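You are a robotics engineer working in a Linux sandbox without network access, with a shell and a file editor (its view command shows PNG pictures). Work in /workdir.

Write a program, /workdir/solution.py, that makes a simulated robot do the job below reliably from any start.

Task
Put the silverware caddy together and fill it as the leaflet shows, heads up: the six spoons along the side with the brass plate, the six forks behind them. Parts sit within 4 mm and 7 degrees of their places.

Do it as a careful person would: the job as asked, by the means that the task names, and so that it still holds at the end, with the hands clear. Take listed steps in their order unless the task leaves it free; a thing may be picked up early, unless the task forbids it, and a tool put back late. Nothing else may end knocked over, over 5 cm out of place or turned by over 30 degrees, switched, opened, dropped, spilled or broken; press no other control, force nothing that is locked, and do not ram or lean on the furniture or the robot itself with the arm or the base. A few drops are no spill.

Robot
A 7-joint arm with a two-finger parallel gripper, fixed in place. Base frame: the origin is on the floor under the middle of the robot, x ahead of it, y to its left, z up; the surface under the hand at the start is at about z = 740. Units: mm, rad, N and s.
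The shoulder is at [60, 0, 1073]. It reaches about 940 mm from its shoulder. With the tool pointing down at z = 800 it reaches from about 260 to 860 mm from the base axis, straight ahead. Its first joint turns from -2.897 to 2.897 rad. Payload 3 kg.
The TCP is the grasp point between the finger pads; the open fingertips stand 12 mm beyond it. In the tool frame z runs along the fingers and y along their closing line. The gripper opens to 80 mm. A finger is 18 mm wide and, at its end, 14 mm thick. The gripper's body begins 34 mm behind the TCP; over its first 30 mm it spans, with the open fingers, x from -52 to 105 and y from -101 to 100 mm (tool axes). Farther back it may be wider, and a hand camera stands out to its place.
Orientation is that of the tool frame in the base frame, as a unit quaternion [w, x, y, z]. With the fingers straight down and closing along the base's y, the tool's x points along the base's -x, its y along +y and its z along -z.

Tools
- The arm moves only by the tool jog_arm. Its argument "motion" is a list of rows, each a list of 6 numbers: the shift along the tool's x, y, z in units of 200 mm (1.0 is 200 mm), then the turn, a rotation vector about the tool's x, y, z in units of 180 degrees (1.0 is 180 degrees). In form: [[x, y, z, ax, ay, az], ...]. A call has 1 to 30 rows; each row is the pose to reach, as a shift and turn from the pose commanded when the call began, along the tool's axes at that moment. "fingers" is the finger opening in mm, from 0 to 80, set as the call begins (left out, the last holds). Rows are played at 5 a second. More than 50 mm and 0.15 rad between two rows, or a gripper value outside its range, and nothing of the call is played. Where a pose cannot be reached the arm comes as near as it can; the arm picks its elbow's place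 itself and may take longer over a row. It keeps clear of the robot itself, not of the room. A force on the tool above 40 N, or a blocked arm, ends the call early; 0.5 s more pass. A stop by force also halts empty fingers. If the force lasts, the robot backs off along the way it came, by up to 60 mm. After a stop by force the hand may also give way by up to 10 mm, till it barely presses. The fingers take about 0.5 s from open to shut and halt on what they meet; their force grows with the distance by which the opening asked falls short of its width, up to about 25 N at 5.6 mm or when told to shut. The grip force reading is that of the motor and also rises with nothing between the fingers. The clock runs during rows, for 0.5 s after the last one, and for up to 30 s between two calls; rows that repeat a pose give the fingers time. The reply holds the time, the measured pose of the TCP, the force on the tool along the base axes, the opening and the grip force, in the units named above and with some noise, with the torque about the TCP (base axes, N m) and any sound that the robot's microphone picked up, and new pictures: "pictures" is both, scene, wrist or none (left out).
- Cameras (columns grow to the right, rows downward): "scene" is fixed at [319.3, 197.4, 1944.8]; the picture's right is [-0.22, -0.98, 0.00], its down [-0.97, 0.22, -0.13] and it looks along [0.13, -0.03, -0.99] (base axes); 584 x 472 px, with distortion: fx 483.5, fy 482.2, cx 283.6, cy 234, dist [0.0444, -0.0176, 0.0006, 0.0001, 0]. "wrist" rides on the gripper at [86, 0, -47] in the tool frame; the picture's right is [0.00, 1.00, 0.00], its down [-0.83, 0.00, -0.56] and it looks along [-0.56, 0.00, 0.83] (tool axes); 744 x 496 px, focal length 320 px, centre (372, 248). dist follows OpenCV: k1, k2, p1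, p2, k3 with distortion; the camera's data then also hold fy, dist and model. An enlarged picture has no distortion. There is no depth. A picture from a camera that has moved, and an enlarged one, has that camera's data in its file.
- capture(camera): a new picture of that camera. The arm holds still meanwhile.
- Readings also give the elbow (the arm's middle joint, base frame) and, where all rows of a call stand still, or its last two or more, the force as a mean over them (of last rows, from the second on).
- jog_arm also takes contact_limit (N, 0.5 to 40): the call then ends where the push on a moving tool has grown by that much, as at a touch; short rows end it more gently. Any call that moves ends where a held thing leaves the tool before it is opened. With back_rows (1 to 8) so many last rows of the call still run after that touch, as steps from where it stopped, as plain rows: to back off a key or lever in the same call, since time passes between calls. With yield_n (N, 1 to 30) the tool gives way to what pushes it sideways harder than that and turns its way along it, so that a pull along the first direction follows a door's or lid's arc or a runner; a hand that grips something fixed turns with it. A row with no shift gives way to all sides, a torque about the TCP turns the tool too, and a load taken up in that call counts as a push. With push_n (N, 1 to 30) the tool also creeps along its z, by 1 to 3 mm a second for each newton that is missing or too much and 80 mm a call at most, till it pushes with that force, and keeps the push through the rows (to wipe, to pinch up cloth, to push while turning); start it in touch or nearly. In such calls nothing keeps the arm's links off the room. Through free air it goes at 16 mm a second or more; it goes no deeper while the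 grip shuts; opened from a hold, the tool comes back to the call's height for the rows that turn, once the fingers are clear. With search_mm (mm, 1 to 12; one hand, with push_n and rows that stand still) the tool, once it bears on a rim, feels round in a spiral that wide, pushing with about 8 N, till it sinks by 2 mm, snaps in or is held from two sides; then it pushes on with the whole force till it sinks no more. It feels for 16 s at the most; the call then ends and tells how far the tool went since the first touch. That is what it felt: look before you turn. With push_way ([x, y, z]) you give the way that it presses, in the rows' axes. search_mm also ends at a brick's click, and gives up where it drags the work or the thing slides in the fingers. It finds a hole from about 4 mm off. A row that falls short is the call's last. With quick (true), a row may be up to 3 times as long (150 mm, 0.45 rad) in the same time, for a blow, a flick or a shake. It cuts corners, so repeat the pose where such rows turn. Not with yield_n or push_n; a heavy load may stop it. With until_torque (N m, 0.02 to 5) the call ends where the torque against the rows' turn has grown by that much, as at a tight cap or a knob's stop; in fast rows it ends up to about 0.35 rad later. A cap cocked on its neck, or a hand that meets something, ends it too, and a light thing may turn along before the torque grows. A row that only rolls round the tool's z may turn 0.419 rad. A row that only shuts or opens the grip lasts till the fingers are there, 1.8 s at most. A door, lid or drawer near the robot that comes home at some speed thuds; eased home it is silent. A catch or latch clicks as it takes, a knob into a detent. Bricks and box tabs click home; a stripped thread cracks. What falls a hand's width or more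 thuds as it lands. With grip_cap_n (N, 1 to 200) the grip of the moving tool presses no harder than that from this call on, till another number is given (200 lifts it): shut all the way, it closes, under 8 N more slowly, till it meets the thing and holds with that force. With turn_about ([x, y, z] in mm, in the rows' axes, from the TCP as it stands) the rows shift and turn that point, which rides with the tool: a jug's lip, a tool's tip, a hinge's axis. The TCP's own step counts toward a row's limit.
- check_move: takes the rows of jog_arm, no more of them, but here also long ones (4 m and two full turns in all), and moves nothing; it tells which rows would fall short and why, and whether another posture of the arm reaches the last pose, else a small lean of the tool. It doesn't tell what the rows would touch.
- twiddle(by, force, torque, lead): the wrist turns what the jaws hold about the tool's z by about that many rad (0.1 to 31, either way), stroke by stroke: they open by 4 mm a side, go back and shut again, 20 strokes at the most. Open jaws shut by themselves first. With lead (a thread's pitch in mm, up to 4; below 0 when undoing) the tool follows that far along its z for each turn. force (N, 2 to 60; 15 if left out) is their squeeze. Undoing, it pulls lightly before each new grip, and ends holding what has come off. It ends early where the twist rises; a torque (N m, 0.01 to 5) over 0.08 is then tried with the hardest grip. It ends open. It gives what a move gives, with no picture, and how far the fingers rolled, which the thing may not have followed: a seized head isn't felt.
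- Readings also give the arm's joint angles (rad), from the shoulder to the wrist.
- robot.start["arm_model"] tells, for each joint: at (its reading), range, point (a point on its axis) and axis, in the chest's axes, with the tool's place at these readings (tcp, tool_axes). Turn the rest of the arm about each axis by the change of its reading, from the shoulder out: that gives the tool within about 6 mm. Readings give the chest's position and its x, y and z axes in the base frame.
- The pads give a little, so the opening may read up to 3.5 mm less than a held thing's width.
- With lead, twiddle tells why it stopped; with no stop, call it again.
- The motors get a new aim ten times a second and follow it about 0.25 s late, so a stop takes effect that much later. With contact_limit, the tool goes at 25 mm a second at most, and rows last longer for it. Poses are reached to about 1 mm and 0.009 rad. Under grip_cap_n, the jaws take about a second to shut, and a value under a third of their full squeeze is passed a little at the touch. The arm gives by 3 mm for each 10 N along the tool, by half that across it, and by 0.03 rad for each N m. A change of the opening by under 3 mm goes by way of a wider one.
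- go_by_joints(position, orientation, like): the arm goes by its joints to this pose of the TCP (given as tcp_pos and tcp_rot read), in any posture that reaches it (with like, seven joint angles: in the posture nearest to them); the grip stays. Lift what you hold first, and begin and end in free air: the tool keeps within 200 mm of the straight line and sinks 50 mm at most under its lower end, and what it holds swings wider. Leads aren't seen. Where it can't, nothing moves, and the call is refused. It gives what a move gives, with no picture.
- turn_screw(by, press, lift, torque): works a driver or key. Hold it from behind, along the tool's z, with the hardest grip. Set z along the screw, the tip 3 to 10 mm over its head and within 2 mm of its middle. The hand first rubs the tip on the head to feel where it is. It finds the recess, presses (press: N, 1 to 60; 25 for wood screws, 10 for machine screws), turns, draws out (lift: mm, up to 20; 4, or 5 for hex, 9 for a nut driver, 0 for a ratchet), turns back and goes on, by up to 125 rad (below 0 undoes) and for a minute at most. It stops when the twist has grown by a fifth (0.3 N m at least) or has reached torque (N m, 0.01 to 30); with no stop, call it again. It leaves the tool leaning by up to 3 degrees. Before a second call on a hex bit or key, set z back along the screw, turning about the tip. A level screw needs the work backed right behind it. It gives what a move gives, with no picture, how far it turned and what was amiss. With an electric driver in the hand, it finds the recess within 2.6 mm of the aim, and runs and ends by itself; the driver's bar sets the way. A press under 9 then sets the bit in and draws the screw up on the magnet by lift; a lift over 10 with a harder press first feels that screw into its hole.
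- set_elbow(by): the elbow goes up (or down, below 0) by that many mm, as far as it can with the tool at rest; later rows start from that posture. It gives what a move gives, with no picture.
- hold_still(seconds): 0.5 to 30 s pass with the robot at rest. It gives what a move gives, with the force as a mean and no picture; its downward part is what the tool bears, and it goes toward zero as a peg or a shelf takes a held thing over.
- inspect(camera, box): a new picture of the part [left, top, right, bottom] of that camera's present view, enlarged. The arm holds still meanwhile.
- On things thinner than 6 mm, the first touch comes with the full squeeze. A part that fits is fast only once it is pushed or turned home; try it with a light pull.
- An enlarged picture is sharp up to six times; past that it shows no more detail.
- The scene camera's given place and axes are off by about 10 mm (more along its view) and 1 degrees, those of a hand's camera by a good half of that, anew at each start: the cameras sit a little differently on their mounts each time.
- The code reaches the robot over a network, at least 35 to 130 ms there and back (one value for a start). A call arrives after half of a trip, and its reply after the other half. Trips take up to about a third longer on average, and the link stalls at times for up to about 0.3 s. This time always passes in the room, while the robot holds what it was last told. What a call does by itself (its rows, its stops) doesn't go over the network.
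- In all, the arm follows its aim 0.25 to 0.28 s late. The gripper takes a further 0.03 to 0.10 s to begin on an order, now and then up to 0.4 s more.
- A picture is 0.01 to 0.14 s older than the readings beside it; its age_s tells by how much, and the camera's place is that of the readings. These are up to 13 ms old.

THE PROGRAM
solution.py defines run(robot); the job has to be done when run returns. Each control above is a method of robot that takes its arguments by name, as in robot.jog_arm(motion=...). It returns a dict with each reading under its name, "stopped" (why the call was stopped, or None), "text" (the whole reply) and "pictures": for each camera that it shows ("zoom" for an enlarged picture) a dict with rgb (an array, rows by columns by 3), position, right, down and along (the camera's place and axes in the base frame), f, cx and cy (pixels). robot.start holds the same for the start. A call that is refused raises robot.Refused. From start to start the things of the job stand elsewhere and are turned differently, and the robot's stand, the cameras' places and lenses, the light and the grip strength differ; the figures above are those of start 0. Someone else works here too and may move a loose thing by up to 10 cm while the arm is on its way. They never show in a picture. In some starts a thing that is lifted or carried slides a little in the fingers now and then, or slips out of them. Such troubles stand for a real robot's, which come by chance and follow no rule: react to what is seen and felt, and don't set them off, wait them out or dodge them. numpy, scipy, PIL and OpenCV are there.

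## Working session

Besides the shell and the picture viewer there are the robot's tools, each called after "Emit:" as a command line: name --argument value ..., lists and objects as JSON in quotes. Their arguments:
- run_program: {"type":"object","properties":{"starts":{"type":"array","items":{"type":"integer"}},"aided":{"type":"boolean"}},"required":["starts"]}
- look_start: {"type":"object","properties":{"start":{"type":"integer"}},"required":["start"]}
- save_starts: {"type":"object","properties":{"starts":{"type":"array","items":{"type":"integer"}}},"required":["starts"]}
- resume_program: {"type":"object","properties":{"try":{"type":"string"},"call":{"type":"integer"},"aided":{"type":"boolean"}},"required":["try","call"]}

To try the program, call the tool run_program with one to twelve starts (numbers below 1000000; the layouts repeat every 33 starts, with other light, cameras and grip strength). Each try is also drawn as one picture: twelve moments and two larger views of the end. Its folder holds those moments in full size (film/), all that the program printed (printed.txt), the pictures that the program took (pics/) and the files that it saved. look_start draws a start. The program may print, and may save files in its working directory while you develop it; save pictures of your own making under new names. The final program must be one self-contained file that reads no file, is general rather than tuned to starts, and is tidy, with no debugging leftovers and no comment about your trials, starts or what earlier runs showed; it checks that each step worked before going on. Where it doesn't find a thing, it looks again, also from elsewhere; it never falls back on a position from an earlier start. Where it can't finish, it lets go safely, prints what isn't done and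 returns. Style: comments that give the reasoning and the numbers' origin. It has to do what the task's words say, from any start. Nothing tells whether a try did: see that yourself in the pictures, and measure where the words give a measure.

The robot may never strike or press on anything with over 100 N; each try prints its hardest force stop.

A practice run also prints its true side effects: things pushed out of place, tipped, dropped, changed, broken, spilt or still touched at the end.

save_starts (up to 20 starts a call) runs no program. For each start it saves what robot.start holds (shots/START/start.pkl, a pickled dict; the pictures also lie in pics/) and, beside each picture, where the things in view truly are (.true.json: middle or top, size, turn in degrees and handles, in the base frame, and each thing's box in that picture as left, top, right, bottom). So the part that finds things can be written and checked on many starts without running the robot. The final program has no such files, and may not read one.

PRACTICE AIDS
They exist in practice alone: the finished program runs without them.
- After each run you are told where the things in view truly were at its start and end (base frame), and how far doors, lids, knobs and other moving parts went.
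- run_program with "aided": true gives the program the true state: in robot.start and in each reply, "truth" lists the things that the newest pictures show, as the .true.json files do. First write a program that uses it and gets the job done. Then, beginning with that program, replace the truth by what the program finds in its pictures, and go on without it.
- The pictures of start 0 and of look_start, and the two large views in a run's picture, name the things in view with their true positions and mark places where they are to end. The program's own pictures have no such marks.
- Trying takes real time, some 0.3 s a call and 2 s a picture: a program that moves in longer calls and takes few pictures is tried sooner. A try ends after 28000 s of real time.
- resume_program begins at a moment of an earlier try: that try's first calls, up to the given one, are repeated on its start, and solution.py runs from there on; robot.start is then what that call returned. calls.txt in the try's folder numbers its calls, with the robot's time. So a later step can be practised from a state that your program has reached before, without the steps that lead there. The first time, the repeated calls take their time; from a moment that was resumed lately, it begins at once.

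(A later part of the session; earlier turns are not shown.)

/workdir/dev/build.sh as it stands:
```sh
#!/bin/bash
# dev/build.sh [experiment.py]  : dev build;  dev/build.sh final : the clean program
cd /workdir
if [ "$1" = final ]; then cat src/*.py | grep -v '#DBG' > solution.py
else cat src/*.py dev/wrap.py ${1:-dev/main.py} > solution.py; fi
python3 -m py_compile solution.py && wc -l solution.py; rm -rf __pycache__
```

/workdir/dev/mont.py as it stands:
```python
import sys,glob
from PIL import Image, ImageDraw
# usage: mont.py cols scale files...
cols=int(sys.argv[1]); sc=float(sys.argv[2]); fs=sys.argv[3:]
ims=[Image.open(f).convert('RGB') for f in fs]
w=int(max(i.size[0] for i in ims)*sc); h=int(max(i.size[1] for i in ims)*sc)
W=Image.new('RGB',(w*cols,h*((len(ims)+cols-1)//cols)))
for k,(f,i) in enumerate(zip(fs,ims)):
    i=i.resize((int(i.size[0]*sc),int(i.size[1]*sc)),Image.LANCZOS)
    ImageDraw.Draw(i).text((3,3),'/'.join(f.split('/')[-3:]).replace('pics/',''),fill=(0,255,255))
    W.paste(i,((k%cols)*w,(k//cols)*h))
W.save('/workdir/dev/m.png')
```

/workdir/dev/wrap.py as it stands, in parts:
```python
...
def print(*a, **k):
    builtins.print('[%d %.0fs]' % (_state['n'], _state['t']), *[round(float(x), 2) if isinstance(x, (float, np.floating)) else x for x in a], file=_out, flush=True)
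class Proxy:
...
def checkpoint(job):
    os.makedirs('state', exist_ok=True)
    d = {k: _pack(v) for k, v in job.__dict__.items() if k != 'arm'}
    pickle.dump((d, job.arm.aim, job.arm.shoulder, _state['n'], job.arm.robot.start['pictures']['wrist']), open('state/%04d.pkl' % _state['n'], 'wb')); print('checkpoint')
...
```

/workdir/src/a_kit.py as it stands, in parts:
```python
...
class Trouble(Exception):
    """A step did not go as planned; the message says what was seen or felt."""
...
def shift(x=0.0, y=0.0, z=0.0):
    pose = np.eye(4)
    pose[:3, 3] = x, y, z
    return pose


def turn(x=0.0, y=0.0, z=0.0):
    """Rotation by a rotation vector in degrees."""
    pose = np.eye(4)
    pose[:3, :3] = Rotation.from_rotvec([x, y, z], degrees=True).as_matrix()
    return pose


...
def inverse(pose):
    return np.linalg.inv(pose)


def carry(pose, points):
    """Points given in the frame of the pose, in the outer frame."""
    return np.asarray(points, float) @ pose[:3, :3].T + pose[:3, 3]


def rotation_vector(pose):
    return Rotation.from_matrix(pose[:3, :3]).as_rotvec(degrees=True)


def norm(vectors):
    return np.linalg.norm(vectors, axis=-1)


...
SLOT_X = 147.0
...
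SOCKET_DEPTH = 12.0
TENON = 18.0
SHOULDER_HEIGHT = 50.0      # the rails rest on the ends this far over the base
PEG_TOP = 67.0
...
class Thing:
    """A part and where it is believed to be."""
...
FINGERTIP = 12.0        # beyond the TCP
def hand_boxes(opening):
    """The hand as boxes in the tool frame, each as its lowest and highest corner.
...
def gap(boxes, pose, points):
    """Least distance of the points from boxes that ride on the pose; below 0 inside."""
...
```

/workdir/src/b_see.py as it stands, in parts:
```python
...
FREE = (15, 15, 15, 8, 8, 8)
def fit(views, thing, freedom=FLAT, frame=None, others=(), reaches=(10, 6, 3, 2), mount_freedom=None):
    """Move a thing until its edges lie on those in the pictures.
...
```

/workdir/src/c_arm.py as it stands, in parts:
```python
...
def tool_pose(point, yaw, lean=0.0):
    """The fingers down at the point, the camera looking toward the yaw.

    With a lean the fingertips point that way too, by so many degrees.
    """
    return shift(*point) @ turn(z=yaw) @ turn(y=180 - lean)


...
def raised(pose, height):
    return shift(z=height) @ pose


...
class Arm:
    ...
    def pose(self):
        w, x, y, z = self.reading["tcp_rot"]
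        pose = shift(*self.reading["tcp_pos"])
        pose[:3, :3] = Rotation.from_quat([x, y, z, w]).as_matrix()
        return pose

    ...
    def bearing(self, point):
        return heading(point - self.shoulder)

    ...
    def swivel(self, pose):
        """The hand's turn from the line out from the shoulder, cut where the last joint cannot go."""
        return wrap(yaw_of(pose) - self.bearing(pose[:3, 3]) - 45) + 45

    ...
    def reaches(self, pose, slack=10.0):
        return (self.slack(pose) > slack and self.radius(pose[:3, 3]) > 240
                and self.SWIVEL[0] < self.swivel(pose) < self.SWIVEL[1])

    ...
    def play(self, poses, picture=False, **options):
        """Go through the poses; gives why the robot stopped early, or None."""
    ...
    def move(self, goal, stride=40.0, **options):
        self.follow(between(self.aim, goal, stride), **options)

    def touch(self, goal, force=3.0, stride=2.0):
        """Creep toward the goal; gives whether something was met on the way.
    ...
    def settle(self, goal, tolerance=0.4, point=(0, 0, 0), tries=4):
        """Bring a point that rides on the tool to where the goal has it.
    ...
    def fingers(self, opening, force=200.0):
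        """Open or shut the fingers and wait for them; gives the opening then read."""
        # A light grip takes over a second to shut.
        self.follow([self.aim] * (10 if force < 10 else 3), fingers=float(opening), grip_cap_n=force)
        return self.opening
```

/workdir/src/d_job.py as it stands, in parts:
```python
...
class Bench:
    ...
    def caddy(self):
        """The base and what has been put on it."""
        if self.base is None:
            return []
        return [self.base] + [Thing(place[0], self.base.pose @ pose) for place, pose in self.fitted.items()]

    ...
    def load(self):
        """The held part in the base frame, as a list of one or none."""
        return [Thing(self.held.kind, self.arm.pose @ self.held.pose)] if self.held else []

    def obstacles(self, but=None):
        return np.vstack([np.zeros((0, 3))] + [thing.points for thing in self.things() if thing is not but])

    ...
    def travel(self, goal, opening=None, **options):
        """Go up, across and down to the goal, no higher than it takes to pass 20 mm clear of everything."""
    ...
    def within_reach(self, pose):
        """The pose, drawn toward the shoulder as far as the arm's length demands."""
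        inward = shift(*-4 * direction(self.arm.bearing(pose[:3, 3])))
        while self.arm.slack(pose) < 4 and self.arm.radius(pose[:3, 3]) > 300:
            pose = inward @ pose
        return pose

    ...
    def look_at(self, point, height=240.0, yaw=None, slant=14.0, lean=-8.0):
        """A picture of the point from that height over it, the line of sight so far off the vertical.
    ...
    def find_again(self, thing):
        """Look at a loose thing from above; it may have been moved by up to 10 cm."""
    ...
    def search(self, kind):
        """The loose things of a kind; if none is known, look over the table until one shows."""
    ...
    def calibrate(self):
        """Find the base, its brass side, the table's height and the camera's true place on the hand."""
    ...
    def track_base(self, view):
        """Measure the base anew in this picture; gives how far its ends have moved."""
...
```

View /workdir/start0/pics/000_scene.png

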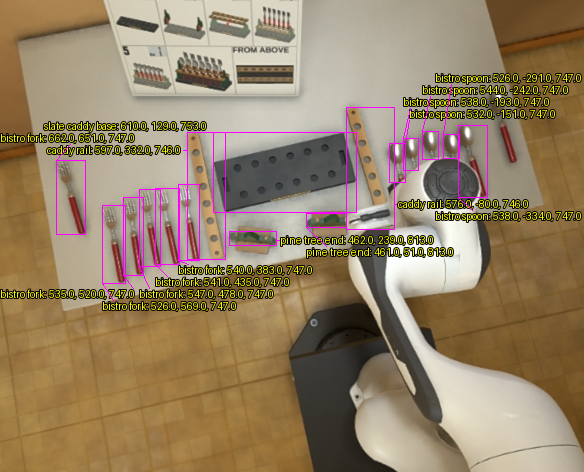

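View /workdir/start0/pics/000_wrist.png

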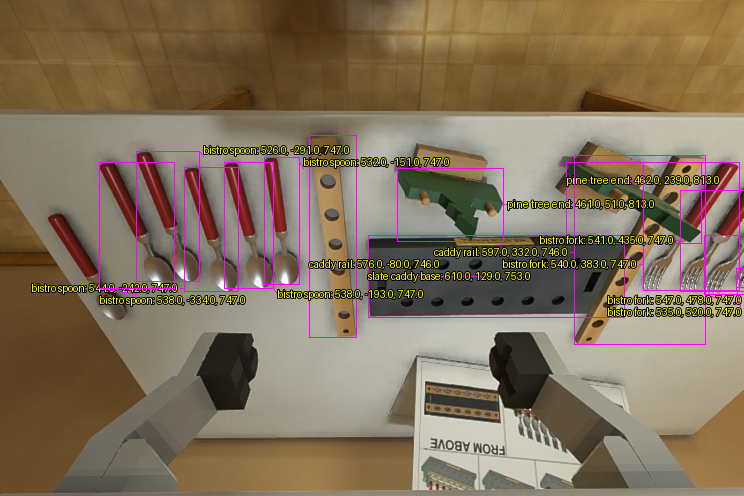

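```bash
cd /workdir && ls runs/00[2-8]*/pics | head -120; cat runs/009_start0/out.txt; cat runs/009_start0/calls.log | cut -c1-220
```

```text
runs/002_start1/pics:
000_scene.json
000_scene.png
000_wrist.json
000_wrist.png

runs/003_start0/pics:
000_scene.json
000_scene.png
000_wrist.json
000_wrist.png
001_scene.json
001_scene.png
001_wrist.json
001_wrist.png
002_zoom.json
002_zoom.png
003_wrist.json
003_wrist.png
004_wrist.json
004_wrist.png
005_wrist.json
005_wrist.png
007_wrist.json
007_wrist.png
008_wrist.json
008_wrist.png
009_wrist.json
009_wrist.png
011_wrist.json
011_wrist.png

runs/004_start0/pics:
000_scene.json
000_scene.png
000_wrist.json
000_wrist.png
001_wrist.json
001_wrist.png
002_zoom.json
002_zoom.png
003_zoom.json
003_zoom.png
004_zoom.json
004_zoom.png
005_wrist.json
005_wrist.png
006_zoom.json
006_zoom.png
010_wrist.json
010_wrist.png
011_wrist.json
011_wrist.png
015_wrist.json
015_wrist.png
017_wrist.json
017_wrist.png
018_zoom.json
018_zoom.png
019_wrist.json
019_wrist.png
023_wrist.json
023_wrist.png

runs/005_start0/pics:
000_scene.json
000_scene.png
000_wrist.json
000_wrist.png
006_wrist.json
006_wrist.png
008_wrist.json
008_wrist.png
010_wrist.json
010_wrist.png
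011_wrist.json
011_wrist.png
012_scene.json
012_scene.png
012_wrist.json
012_wrist.png
013_wrist.json
013_wrist.png
014_wrist.json
014_wrist.png
015_wrist.json
015_wrist.png
017_wrist.json
017_wrist.png
018_wrist.json
018_wrist.png
019_scene.json
019_scene.png
019_wrist.json
019_wrist.png

runs/006_start0/pics:
000_scene.json
000_scene.png
000_wrist.json
000_wrist.png
009_wrist.json
009_wrist.png
010_wrist.json
010_wrist.png
012_wrist.json
012_wrist.png
013_wrist.json
013_wrist.png
024_wrist.json
024_wrist.png
025_wrist.json
025_wrist.png
027_wrist.json
027_wrist.png
028_wrist.json
028_wrist.png
042_wrist.json
042_wrist.png
043_wrist.json
[5 21s] calib 0.94 0.86 [610.22 128.5  766.  ] 90.64
[5 21s] brass [np.float64(1.0020242929458618), np.float64(0.08458709716796875)]
[8 31s] table 0.2
[9 32s] checkpoint
[10 34s] end [array([461.,  52., 813.]), array([463., 239., 813.]), array([469., 258., 813.])]
[11 41s] again [460.91  50.42 813.2 ] 79.05 [('end', [461.0, 51.0, 813.0], -100.0, 0)]
[13 47s] rail [array([598., 332., 746.]), array([576., -80., 746.])]
[14 50s] again [596.91 331.51 746.2 ] -0.31 [('rail', [597.0, 332.0, 746.0], 0.0, 0)]
[19 60s] fork [array([542., 436., 748.]), array([540., 383., 748.]), array([548., 478., 748.]), array([528., 570., 748.])]
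[20 63s] again [540.77 435.55 747.7 ] -88.84 [('fork', [541.0, 435.0, 747.0], -89.0, 90)]
[25 71s] spoon [array([ 533., -152.,  748.]), array([ 539., -194.,  748.]), array([ 545., -244.,  748.])]
[26 77s] again [ 532.37 -150.18  747.7 ] -92.12 [('spoon', [532.0, -151.0, 747.0], -92.0, 90)]
[31 85s] checkpoint
1 jog_arm 9 {'fingers': 80.0, 'grip_cap_n': 200.0, 'pictures': 'wrist'} -> 2.4 [622.0, -56.3, 1070.3] [-0.07, 0.049, 0.996, 0.005] F [0.46, 0.02, 0.12] T [0.02, 0.02, 0.02] w 80.3 0.0  
2 jog_arm 18 {'fingers': 80.0, 'grip_cap_n': 200.0, 'pictures': 'wrist'} -> 8.9 [606.2, 103.7, 987.8] [0.0, -0.648, 0.762, 0.001] F [0.35, 0.18, -0.53] T [-0.03, -0.02, -0.01] w 80.3 0.0  
3 jog_arm 16 {'fingers': 80.0, 'grip_cap_n': 200.0, 'pictures': 'wrist'} -> 12.8 [638.3, 125.9, 958.3] [-0.122, -0.006, 0.993, -0.001] F [0.35, -0.15, -0.3] T [0.0, -0.01, 0.01] w 80.3 0.0  
4 jog_arm 16 {'fingers': 80.0, 'grip_cap_n': 200.0, 'pictures': 'wrist'} -> 16.7 [607.2, 148.7, 988.2] [0.0, 0.639, 0.769, -0.001] F [-0.26, -0.4, 0.05] T [0.01, -0.01, 0.04] w 80.3 0.1  
5 jog_arm 16 {'fingers': 80.0, 'grip_cap_n': 200.0, 'pictures': 'wrist'} -> 20.6 [512.4, 125.3, 967.0] [0.103, -0.007, 0.995, 0.001] F [0.4, 0.06, -0.45] T [0.0, 0.01, -0.01] w 80.3 0.1  
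6 jog_arm 11 {'fingers': 0.0, 'grip_cap_n': 200.0} -> 27.8 [609.1, 131.1, 808.8] [-0.001, -0.115, 0.993, 0.0] F [0.5, -0.36, -0.47] T [0.0, 0.05, -0.04] w 0.0 15.9  
7 jog_arm 1 {} -> 28.6 [609.4, 131.3, 790.0] [-0.001, -0.115, 0.993, 0.0] F [-0.1, -0.2, -0.4] T [-0.02, -0.02, 0.0] w 0.0 15.7  
8 jog_arm 13 {'contact_limit': 3.0} -> 30.8 [609.9, 128.8, 778.2] [-0.001, -0.115, 0.993, 0.0] F [0.0, -0.2, 0.5] T [0.0, 0.0, -0.02] w 0.0 16.0 stopped in row 8: the force on the tool changed by as much as was aske {'st
9 jog_arm 2 {} -> 31.8 [610.1, 128.3, 820.6] [0.0, -0.116, 0.993, 0.0] F [0.0, -0.2, 0.0] T [0.02, -0.04, 0.02] w 0.0 15.7  
10 jog_arm 11 {'fingers': 80.0, 'grip_cap_n': 200.0, 'pictures': 'wrist'} -> 34.5 [485.2, 97.9, 1018.4] [-0.068, -0.115, 0.991, -0.008] F [-0.99, -0.21, -0.43] T [-0.01, 0.03, 0.02] w 79.7 0.1  
11 jog_arm 7 {'fingers': 80.0, 'grip_cap_n': 200.0, 'pictures': 'wrist'} -> 41.4 [434.5, 49.6, 974.6] [-0.024, -0.064, 0.998, -0.002] F [0.28, 0.28, -0.3] T [-0.01, 0.04, 0.0] w 79.7 0.1  
12 jog_arm 1 {} -> 46.8 [434.5, 49.6, 974.7] [-0.024, -0.064, 0.998, -0.002] F [0.11, 0.14, -0.08] T [0.0, 0.0, -0.03] w 79.7 0.1  
13 inspect 0 {'camera': 'wrist', 'box': [248, 145, 484, 302]} -> None None None F None T None w None None  {'3.15 times; it has an f, cx and cy of its own': ''}
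14 jog_arm 13 {'fingers': 80.0, 'grip_cap_n': 200.0, 'pictures': 'wrist'} -> 50.3 [563.7, 313.4, 1016.2] [-0.024, -0.272, 0.962, -0.007] F [-0.04, 0.75, 0.18] T [0.03, -0.01, -0.02] w 79.7 0.0  
15 jog_arm 1 {} -> 56.0 [563.7, 313.3, 1016.1] [-0.024, -0.272, 0.962, -0.007] F [-0.09, -0.07, -0.22] T [0.02, 0.0, -0.01] w 79.7 0.0  
16 inspect 0 {'camera': 'wrist', 'box': [148, 0, 624, 318]} -> None None None F None T None w None None  {'1.56 times; it has an f, cx and cy of its own': ''}
17 jog_arm 12 {'fingers': 80.0, 'grip_cap_n': 200.0, 'pictures': 'wrist'} -> 59.5 [729.7, 354.9, 822.6] [-0.082, -0.239, 0.967, -0.021] F [0.18, 0.36, -0.41] T [-0.01, -0.01, 0.07] w 79.7 0.2  
18 jog_arm 1 {} -> 60.3 [729.6, 355.0, 822.7] [-0.082, -0.24, 0.967, -0.021] F [0.0, 0.05, 0.14] T [0.0, 0.01, 0.01] w 79.7 0.0  
19 inspect 0 {'camera': 'wrist', 'box': [191, 0, 656, 310]} -> None None None F None T None w None None  {'1.60 times; it has an f, cx and cy of its own': ''}
20 jog_arm 11 {'fingers': 80.0, 'grip_cap_n': 200.0, 'pictures': 'wrist'} -> 63.4 [537.8, 432.4, 926.3] [-0.025, -0.36, 0.933, -0.009] F [-0.56, 0.56, -0.02] T [0.02, -0.02, -0.03] w 79.7 0.0  
21 jog_arm 1 {} -> 68.0 [538.0, 432.4, 926.3] [-0.025, -0.359, 0.933, -0.009] F [0.16, -0.1, 0.34] T [0.0, -0.03, 0.0] w 79.7 0.0  
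22 inspect 0 {'camera': 'wrist', 'box': [197, 53, 561, 296]} -> None None None F None T None w None None  {'2.04 times; it has an f, cx and cy of its own': ''}
23 jog_arm 8 {'fingers': 80.0, 'grip_cap_n': 200.0, 'pictures': 'wrist'} -> 70.4 [575.9, 469.1, 824.3] [-0.081, -0.358, 0.93, -0.03] F [0.29, -0.07, -0.59] T [0.01, 0.01, 0.02] w 79.7 0.0  
24 jog_arm 1 {} -> 71.3 [576.0, 469.1, 824.5] [-0.081, -0.358, 0.93, -0.03] F [0.37, -0.36, -0.12] T [-0.02, -0.02, 0.01] w 79.7 0.0  
25 inspect 0 {'camera': 'wrist', 'box': [146, 0, 634, 326]} -> None None None F None T None w None None  {'1.52 times; it has an f, cx and cy of its own': ''}
26 jog_arm 23 {'fingers': 80.0, 'grip_cap_n': 200.0, 'pictures': 'wrist'} -> 76.9 [527.8, -147.1, 924.5] [-0.024, 0.156, 0.987, 0.006] F [-0.35, -0.5, -0.07] T [0.0, -0.02, 0.01] w 79.7 0.0  
27 jog_arm 1 {} -> 81.4 [527.9, -147.1, 924.6] [-0.024, 0.156, 0.987, 0.006] F [-0.04, -0.34, -0.26] T [0.01, -0.03, 0.06] w 79.7 0.0  
28 inspect 0 {'camera': 'wrist', 'box': [155, 28, 572, 305]} -> None None None F None T None w None None  {'1.78 times; it has an f, cx and cy of its own': ''}
29 jog_arm 8 {'fingers': 80.0, 'grip_cap_n': 200.0, 'pictures': 'wrist'} -> 83.8 [579.7, -165.5, 823.4] [-0.084, 0.152, 0.985, 0.014] F [0.28, 0.28, -0.52] T [-0.05, 0.01, 0.0] w 79.7 0.0  
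30 jog_arm 1 {} -> 84.6 [579.7, -165.4, 823.5] [-0.084, 0.152, 0.985, 0.014] F [-0.3, 0.04, 0.45] T [-0.03, 0.0, 0.02] w 79.7 0.1  
31 inspect 0 {'camera': 'wrist', 'box': [107, 0, 615, 339]} -> None None None F None T None w None None  {'1.46 times; it has an f, cx and cy of its own': ''}
```

```bash
cd /workdir && python3 dev/mont.py 2 1.0 runs/004_start0/pics/002_zoom.png runs/004_start0/pics/003_zoom.png runs/004_start0/pics/004_zoom.png runs/004_start0/pics/006_zoom.png; cat dev/x4.py | head -50
```

```text
def run(robot):
    a=A(robot); a.v=False
    cp,cR=pose(robot.start); out=open('out.txt','w')
    def mv(p,R,step=40,hold=1,tag='',**kw):
        nonlocal cp,cR
        d=cR.T@(np.array(p)-cp); rv=Rot.from_matrix(cR.T@R).as_rotvec()
        n=int(max(np.linalg.norm(d)/step,np.linalg.norm(rv)/0.12))+1
        rows=[list(d*k/n/200)+list(rv*k/n/np.pi) for k in range(1,n+1)]; rows+=[rows[-1]]*hold
        r=robot.jog_arm(motion=rows,**kw); cp,cR=np.array(p,float),R
        mp,mR=pose(r); tip=mp+mR[:,2]*150-(cp+cR[:,2]*150)
        print(tag,r['time'],'err',mp-cp,'rot mrad',(Rot.from_matrix(mR@cR.T).as_rotvec()*1000).round(0),'tip',tip,'F',r.get('mean force',r['contact_force']),r['stopped'] or '',file=out)
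        return r
    for P,yaw in (([600,-200,950],0),([450,450,950],120)):
        P=np.array(P,float); R=down(yaw)
        mv(P,R,tag='long')
        for i in range(3): mv(P,R,tag='still')
        for i in range(1,5): mv(P+[0.5*i,0,0],R,tag='x+.5')
        for i in range(3,-1,-1): mv(P+[0.5*i,0,0],R,tag='x-.5')
        for i in range(1,4): mv(P+[0,0.5*i,0],R,tag='y+.5')
        for i in range(1,5): mv(P+[0,1.5,-10*i],R,step=4,hold=0,tag='down10')
        mv(P,R,tag='up')
        for i in range(1,3): mv(P+[0,0,-20*i],R,hold=0,tag='down20 guarded',contact_limit=3)
    mv([560,-380,800],down(0),tag='long')
    mv([700,-200,800],down(0),tag='long')
    mv([700,-200,765],down(0),tag='long',fingers=0)
    r=mv([700,-200,740],down(0),step=2,tag='touch',contact_limit=3); print(r['text'],file=out)
    cp,cR=pose(r)
    mv(cp,cR,tag='still'); mv(cp+[0,0,5],cR,tag='up5')
    r=mv([700,-200,740],down(0),step=1,tag='touch',contact_limit=1.5); print(r['text'],file=out)
    cp,cR=pose(r)
    mv(cp+[0,0,25],cR,tag='up25')
    r=robot.check_move(motion=[[-2,0,0,0,0,0]]); print(r,file=out)
    r=robot.check_move(motion=[[0.2,0,0,0,0,0]]); print(r,file=out)
    print(robot.start['arm_model'],file=out)
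    print({k:v for k,v in robot.start['pictures']['wrist'].items() if k!='rgb'},file=out)
    import os; print(os.getcwd(),os.path.exists('/workdir/dev/xlib.py'),file=out)
```

View /workdir/dev/m.png

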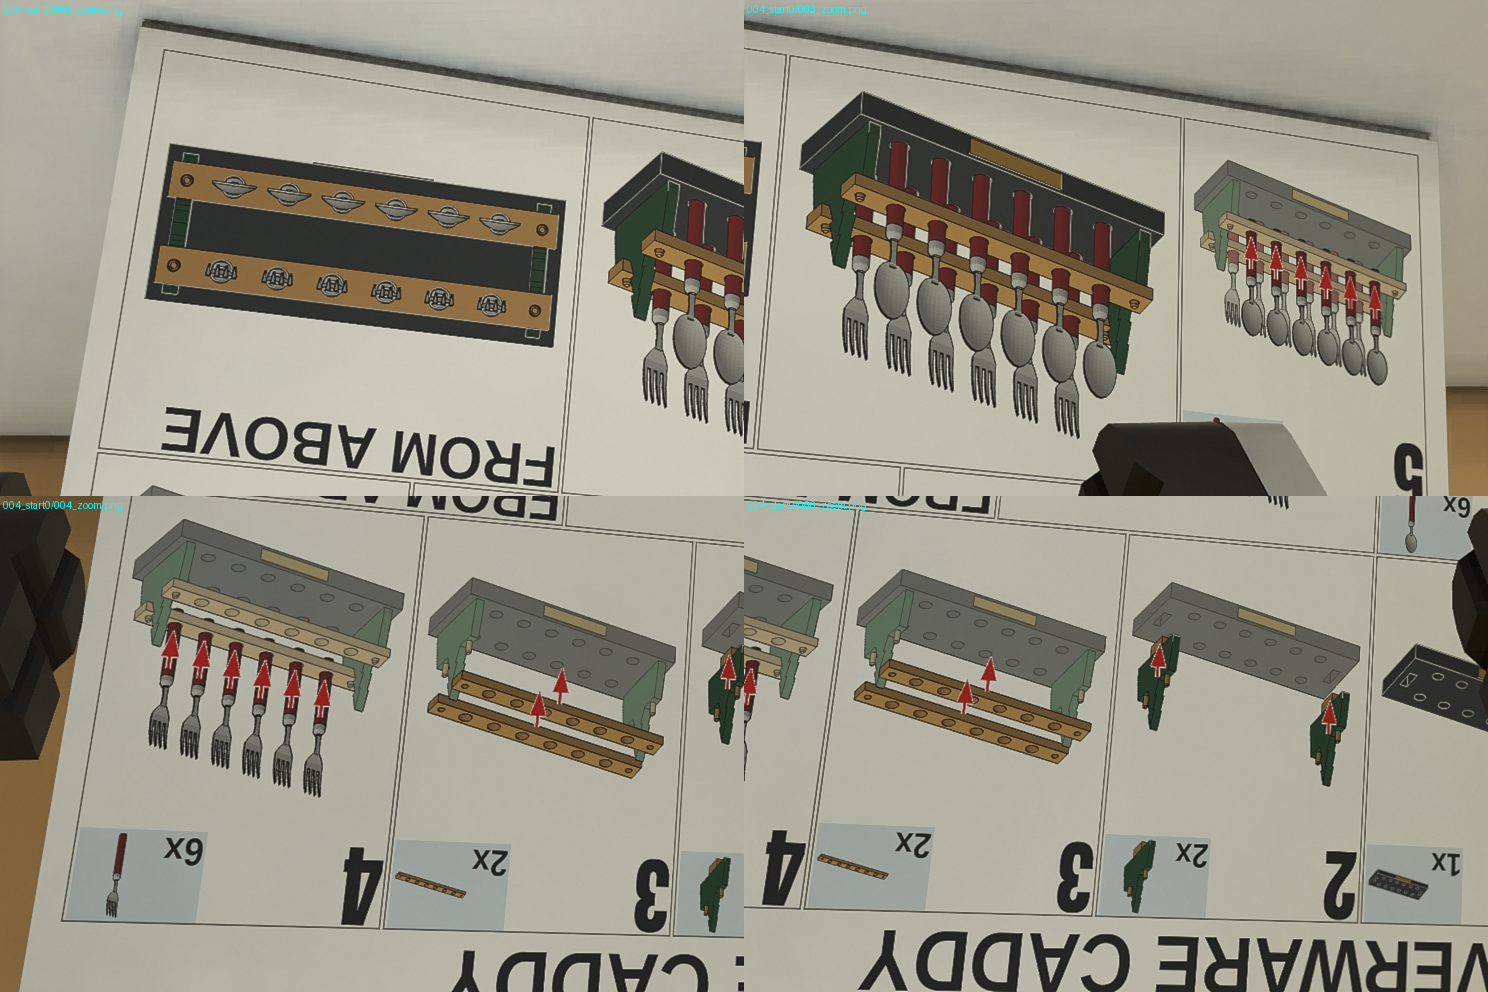

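```bash
cd /workdir && cat > src/e_hands.py <<'EOF'


# ---------------------------------------------------------------- handling

# Fingers that stand 1.5 mm over the table still have half their pads on a part lying there.
LOWEST_GRIP = FINGERTIP + 1.5


class Hands(Bench):
    """Taking, carrying and letting go, the same for every kind of part."""

    def room(self, poses, opening, but=None):
        """The hand's least distance from other things at these poses; -inf if one is out of reach."""
        if not all(self.arm.reaches(pose) for pose in poses):
            return -np.inf
        boxes, points = hand_boxes(opening), self.obstacles(but)
        return min(gap(boxes, pose, points) for pose in poses)

    def grasp(self, thing, grip, opening, width, force=200.0):
        """Take a thing of that width; the grip is the tool's pose in the thing's frame."""
        arm = self.arm
        goal = thing.pose @ grip
        over = thing.points[:, 2].max() + FINGERTIP + 6 - goal[2, 3]
        self.travel(raised(goal, over + 20), opening)
        arm.settle(raised(goal, over), tolerance=0.7)
        if arm.touch(raised(arm.aim, -over), stride=3.0) and arm.pose[2, 3] > goal[2, 3] + 2:
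            raise Trouble(f"the fingers met something on their way round the {thing.kind}")
        read = arm.fingers(0, force)
        print("grasp", thing.kind, read, carry(inverse(arm.pose), goal[:3, 3]))  #DBG
        # The pads give, so the opening reads up to 3.5 mm too little.
        if not width - 4.5 < read < width + 2.5:
            raise Trouble(f"the fingers shut to {read:.0f} mm, not on a {thing.kind}")
        # The pads centre the thing and turn it square to them.
        x, _, z = carry(inverse(arm.pose), goal[:3, 3])
        self.held = Thing(thing.kind, shift(x, 0, z) @ inverse(grip))
        self.loose = [other for other in self.loose if other is not thing]

    def release(self, opening, rise):
        """Open the fingers and draw them straight up."""
        self.arm.fingers(opening)
        self.held = None
        self.arm.move(self.within_reach(raised(self.arm.aim, rise)), stride=15.0)

    def measure_held(self, view):
        """Correct where the held part sits in the hand; it can slide and swing between the pads."""
        thing, = self.load()
        before = self.held.pose  #DBG
        share, count = fit([view], thing, (3, 0.5, 3, 0.3, 5, 0.3), view.tool, reaches=(14, 10, 6, 4, 3, 2))
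        change = inverse(view.tool) @ thing.pose @ inverse(before); print("held", share, count, change[:3, 3], rotation_vector(change))  #DBG
        if share < 0.6:
            raise Trouble(f"the {thing.kind} is not in the hand as it was taken")
        self.held.pose = inverse(view.tool) @ thing.pose

    def bring_over(self, seat, height):
        """Carry the held part over its seat on the base; gives the tool's pose with the part seated."""
        def seated():
            return self.base.pose @ seat @ inverse(self.held.pose)

        self.travel(raised(seated(), height), picture=True)
        view = self.view(self.arm.reading["pictures"]["wrist"])
        self.measure_held(view)
        self.track_base(view)
        return seated()
EOF
cat > src/f_job.py <<'EOF'


# ---------------------------------------------------------------- the job

def seat_of(place):
    """The pose, in the base's frame, of the part that belongs in a place."""
    kind, x, y = place
    if kind == "end":
        return shift(x, y) @ turn(z=90)
    return shift(x, y, SHOULDER_HEIGHT if kind == "rail" else -SOCKET_DEPTH)


class Job(Hands):

    def nearest(self, place):
        """Look again at the loose part that lies nearest to the place where one like it belongs."""
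        point = carry(self.base.pose, seat_of(place)[:3, 3])
        return self.find_again(min(self.search(place[0]), key=lambda thing: norm(thing.middle - point)))

    def choose(self, thing, place, grips, opening, penalty=lambda grip: 0.0):
        """The grip, and the way round in its seat, that leave the hand the most room at both ends of the trip."""
        def merit(option):
            grip, seat = option
            poses = [thing.pose @ grip, self.base.pose @ seat @ grip]
            room = self.room(poses + [raised(pose, 50) for pose in poses], opening, thing)
            # More than 5 mm of room is no better; then the hand should turn little.
            return min(room, 5) - penalty(grip) - sum(abs(self.arm.swivel(pose) - 20) for pose in poses) / 500

        best = max(itertools.product(grips, [seat_of(place) @ turn(z=way) for way in (0, 180)]), key=merit)
        print("choose", merit(best), best[0][:3, 3], self.arm.swivel(thing.pose @ best[0]), self.arm.swivel(self.base.pose @ best[1] @ best[0]))  #DBG
        if merit(best) < -3:
            raise Trouble(f"there is no room for the hand at the {thing.kind}")
        return best

    def fit_end(self, place):
        arm = self.arm
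        end = self.nearest(place)
        # 90 mm up the tree, its tip stays 6 mm short of the gripper's body.
        grip, seat = self.choose(end, place, [tool_pose([0, 0, 90], yaw) for yaw in (0, 180)], 40)
        self.grasp(end, grip, 40, 12)
        self.holders.append(Thing("holder", end.pose))
        arm.move(raised(arm.aim, TENON + 12), stride=6.0)
        goal = self.bring_over(seat, TENON + 25)
        arm.settle(raised(goal, TENON + 3), point=self.held.pose[:3, 3])
        arm.touch(raised(arm.aim, -TENON - 6))
        print("end stop", arm.pose[:3, 3] - goal[:3, 3])  #DBG
        if arm.pose[2, 3] > goal[2, 3] + 3:
            arm.play([arm.aim] * 5, push_n=8.0, search_mm=4.0)
            arm.aim = arm.pose
            print("end search", arm.pose[:3, 3] - goal[:3, 3], arm.reading["text"][-400:])  #DBG
        self.release(40, 50)
        self.confirm(place, seat)

    def fit_rail(self, place):
        arm = self.arm
        rail = self.nearest(place)
        grips = [tool_pose([x, 0, LOWEST_GRIP], yaw) for x in range(-99, 100, 11) for yaw in (0, 180)]
        grip, seat = self.choose(rail, place, grips, 42, lambda grip: abs(grip[0, 3]) / 50)
        self.grasp(rail, grip, 42, 30)
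        arm.move(raised(arm.aim, 30), stride=10.0)
        rise = PEG_TOP - SHOULDER_HEIGHT
        goal = self.bring_over(seat, rise + 20)
        arm.settle(raised(goal, rise + 3))
        arm.touch(raised(arm.aim, -rise - 6))
        print("rail stop", arm.pose[:3, 3] - goal[:3, 3], rotation_vector(arm.pose @ inverse(goal)), arm.reading["torque"])  #DBG
        self.release(42, 50)
        self.confirm(place, seat)

    def confirm(self, place, seat):
        """Measure a part in its place."""
        thing = Thing(place[0], self.base.pose @ seat)
        yaw = self.arm.bearing(thing.middle)
        view = self.look_at(thing.middle, 260.0, yaw, 28, 0)
        share, count = fit([view], thing, FREE, others=self.caddy(), reaches=(8, 5, 3, 2))
        off = inverse(self.base.pose @ seat) @ thing.pose
        print("confirm", place, share, count, off[:3, 3], rotation_vector(off))  #DBG
        self.fitted[place] = seat
EOF
cat > dev/e2.py <<'EOF'
def run(robot):
    robot=Proxy(robot); b=Job(robot)
    try:
        b.calibrate(); checkpoint(b)
        for x in (-SLOT_X,SLOT_X): b.fit_end(('end',x,0)); checkpoint(b)
        for y in (34,-34): b.fit_rail(('rail',0,y)); checkpoint(b)
    except Exception: print(traceback.format_exc())
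EOF
dev/build.sh dev/e2.py
```

```text
1255 solution.py
```

Emit:
run_program --starts '[0,11,6]' --aided true

```text
start 0: the program ran to its end; ended at 232 s after 84 calls; force stops 0; side effects: none; picture: runs/010_start0/film.png
truly, at the start (base frame, mm): slate caddy base middle [610.0, 129.0, 753.0], turned -89.0 degrees; pine tree end middle [462.0, 239.0, 813.0], turned -109.0 degrees; pine tree end middle [461.0, 51.0, 813.0], turned -100.0 degrees; caddy rail middle [597.0, 332.0, 746.0], turned 0.0 degrees; caddy rail middle [576.0, -80.0, 746.0], turned 2.0 degrees; bistro fork middle [540.0, 383.0, 747.0], turned -91.0 degrees; bistro fork middle [541.0, 435.0, 747.0], turned -89.0 degrees; bistro fork middle [547.0, 478.0, 747.0], turned -90.0 degrees; bistro fork middle [535.0, 520.0, 747.0], turned -92.0 degrees; bistro fork middle [526.0, 569.0, 747.0], turned -89.0 degrees; bistro fork middle [662.0, 651.0, 747.0], turned -84.0 degrees; bistro spoon middle [532.0, -151.0, 747.0], turned -92.0 degrees; bistro spoon middle [538.0, -193.0, 747.0], turned -89.0 degrees; bistro spoon middle [544.0, -242.0, 747.0], turned -90.0 degrees; bistro spoon middle [526.0, -291.0, 747.0], turned -90.0 degrees; bistro spoon middle [538.0, -334.0, 747.0], turned -89.0 degrees
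truly, at the end (base frame, mm): slate caddy base middle [610.0, 129.0, 753.0], turned -89.0 degrees; pine tree end middle [608.0, 275.0, 818.0], turned -179.0 degrees; pine tree end middle [613.0, -18.0, 818.0], turned -179.0 degrees; caddy rail middle [645.0, 129.0, 824.0], turned 91.0 degrees; caddy rail middle [577.0, 129.0, 824.0], turned 91.0 degrees; bistro fork middle [540.0, 383.0, 747.0], turned -91.0 degrees; bistro fork middle [541.0, 435.0, 747.0], turned -89.0 degrees; bistro fork middle [547.0, 478.0, 747.0], turned -90.0 degrees; bistro fork middle [535.0, 520.0, 747.0], turned -92.0 degrees; bistro fork middle [526.0, 569.0, 747.0], turned -89.0 degrees; bistro fork middle [662.0, 651.0, 747.0], turned -84.0 degrees; bistro spoon middle [532.0, -151.0, 747.0], turned -92.0 degrees; bistro spoon middle [538.0, -193.0, 747.0], turned -89.0 degrees; bistro spoon middle [544.0, -242.0, 747.0], turned -90.0 degrees; bistro spoon middle [526.0, -291.0, 747.0], turned -90.0 degrees; bistro spoon middle [538.0, -334.0, 747.0], turned -89.0 degrees

start 11: the program ran to its end; ended at 156 s after 52 calls; force stops 0; side effects: none; picture: runs/010_start11/film.png
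truly, at the start (base frame, mm): slate caddy base middle [450.0, 409.0, 753.0], turned 150.0 degrees; pine tree end middle [252.0, 344.0, 813.0], turned -59.0 degrees; pine tree end middle [399.0, 244.0, 813.0], turned -38.0 degrees; caddy rail middle [310.0, 567.0, 746.0], turned 45.0 degrees; caddy rail middle [570.0, 224.0, 746.0], turned 43.0 degrees; bistro fork middle [186.0, 520.0, 747.0], turned -47.0 degrees; bistro fork middle [145.0, 549.0, 747.0], turned -43.0 degrees; bistro fork middle [119.0, 583.0, 747.0], turned -45.0 degrees; bistro fork middle [87.0, 611.0, 747.0], turned -44.0 degrees; bistro fork middle [37.0, 631.0, 747.0], turned -43.0 degrees; bistro fork middle [56.0, 752.0, 747.0], turned -42.0 degrees; bistro spoon middle [553.0, 129.0, 747.0], turned -46.0 degrees; bistro spoon middle [587.0, 103.0, 747.0], turned -43.0 degrees; bistro spoon middle [627.0, 72.0, 747.0], turned -45.0 degrees; bistro spoon middle [653.0, 29.0, 747.0], turned -46.0 degrees; bistro spoon middle [687.0, 3.0, 747.0], turned -43.0 degrees
truly, at the end (base frame, mm): slate caddy base middle [450.0, 409.0, 753.0], turned 150.0 degrees; pine tree end middle [322.0, 481.0, 818.0], turned -119.0 degrees; pine tree end middle [578.0, 336.0, 818.0], turned -120.0 degrees; caddy rail middle [310.0, 567.0, 746.0], turned 45.0 degrees; caddy rail middle [568.0, 227.0, 746.0], turned 41.0 degrees; bistro fork middle [186.0, 520.0, 747.0], turned -47.0 degrees; bistro fork middle [145.0, 549.0, 747.0], turned -43.0 degrees; bistro fork middle [119.0, 583.0, 747.0], turned -45.0 degrees; bistro fork middle [87.0, 611.0, 747.0], turned -44.0 degrees; bistro fork middle [37.0, 631.0, 747.0], turned -43.0 degrees; bistro fork middle [56.0, 752.0, 747.0], turned -42.0 degrees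; bistro spoon middle [553.0, 129.0, 747.0], turned -46.0 degrees; bistro spoon middle [587.0, 103.0, 747.0], turned -43.0 degrees; bistro spoon middle [627.0, 72.0, 747.0], turned -45.0 degrees; bistro spoon middle [653.0, 29.0, 747.0], turned -46.0 degrees; bistro spoon middle [687.0, 3.0, 747.0], turned -43.0 degrees

start 6: the program ran to its end; ended at 213 s after 42 calls; force stops 0; side effects: none; picture: runs/010_start6/film.png
truly, at the start (base frame, mm): slate caddy base middle [416.0, 521.0, 753.0], turned -16.0 degrees; pine tree end middle [248.0, 413.0, 813.0], turned -19.0 degrees; pine tree end middle [346.0, 324.0, 813.0], turned -36.0 degrees; caddy rail middle [223.0, 622.0, 746.0], turned 45.0 degrees; caddy rail middle [521.0, 316.0, 746.0], turned 44.0 degrees; bistro fork middle [162.0, 624.0, 747.0], turned -45.0 degrees; bistro fork middle [124.0, 659.0, 747.0], turned -41.0 degrees; bistro fork middle [72.0, 678.0, 747.0], turned -45.0 degrees; bistro fork middle [46.0, 711.0, 747.0], turned -47.0 degrees; bistro fork middle [14.0, 751.0, 747.0], turned -43.0 degrees; bistro fork middle [18.0, 836.0, 747.0], turned -54.0 degrees; bistro spoon middle [518.0, 235.0, 747.0], turned -47.0 degrees; bistro spoon middle [552.0, 209.0, 747.0], turned -43.0 degrees; bistro spoon middle [591.0, 178.0, 747.0], turned -45.0 degrees; bistro spoon middle [618.0, 135.0, 747.0], turned -47.0 degrees; bistro spoon middle [652.0, 109.0, 747.0], turned -43.0 degrees
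truly, at the end (base frame, mm): slate caddy base middle [416.0, 521.0, 753.0], turned -16.0 degrees; pine tree end middle [248.0, 413.0, 813.0], turned -19.0 degrees; pine tree end middle [275.0, 562.0, 818.0], turned -107.0 degrees; caddy rail middle [223.0, 622.0, 746.0], turned 45.0 degrees; caddy rail middle [521.0, 316.0, 746.0], turned 44.0 degrees; bistro fork middle [162.0, 624.0, 747.0], turned -45.0 degrees; bistro fork middle [124.0, 659.0, 747.0], turned -41.0 degrees; bistro fork middle [72.0, 678.0, 747.0], turned -45.0 degrees; bistro fork middle [46.0, 711.0, 747.0], turned -47.0 degrees; bistro fork middle [14.0, 751.0, 747.0], turned -43.0 degrees; bistro fork middle [18.0, 836.0, 747.0], turned -54.0 degrees; bistro spoon middle [518.0, 235.0, 747.0], turned -47.0 degrees; bistro spoon middle [552.0, 209.0, 747.0], turned -43.0 degrees; bistro spoon middle [591.0, 178.0, 747.0], turned -45.0 degrees; bistro spoon middle [618.0, 135.0, 747.0], turned -47.0 degrees; bistro spoon middle [652.0, 109.0, 747.0], turned -43.0 degrees
```

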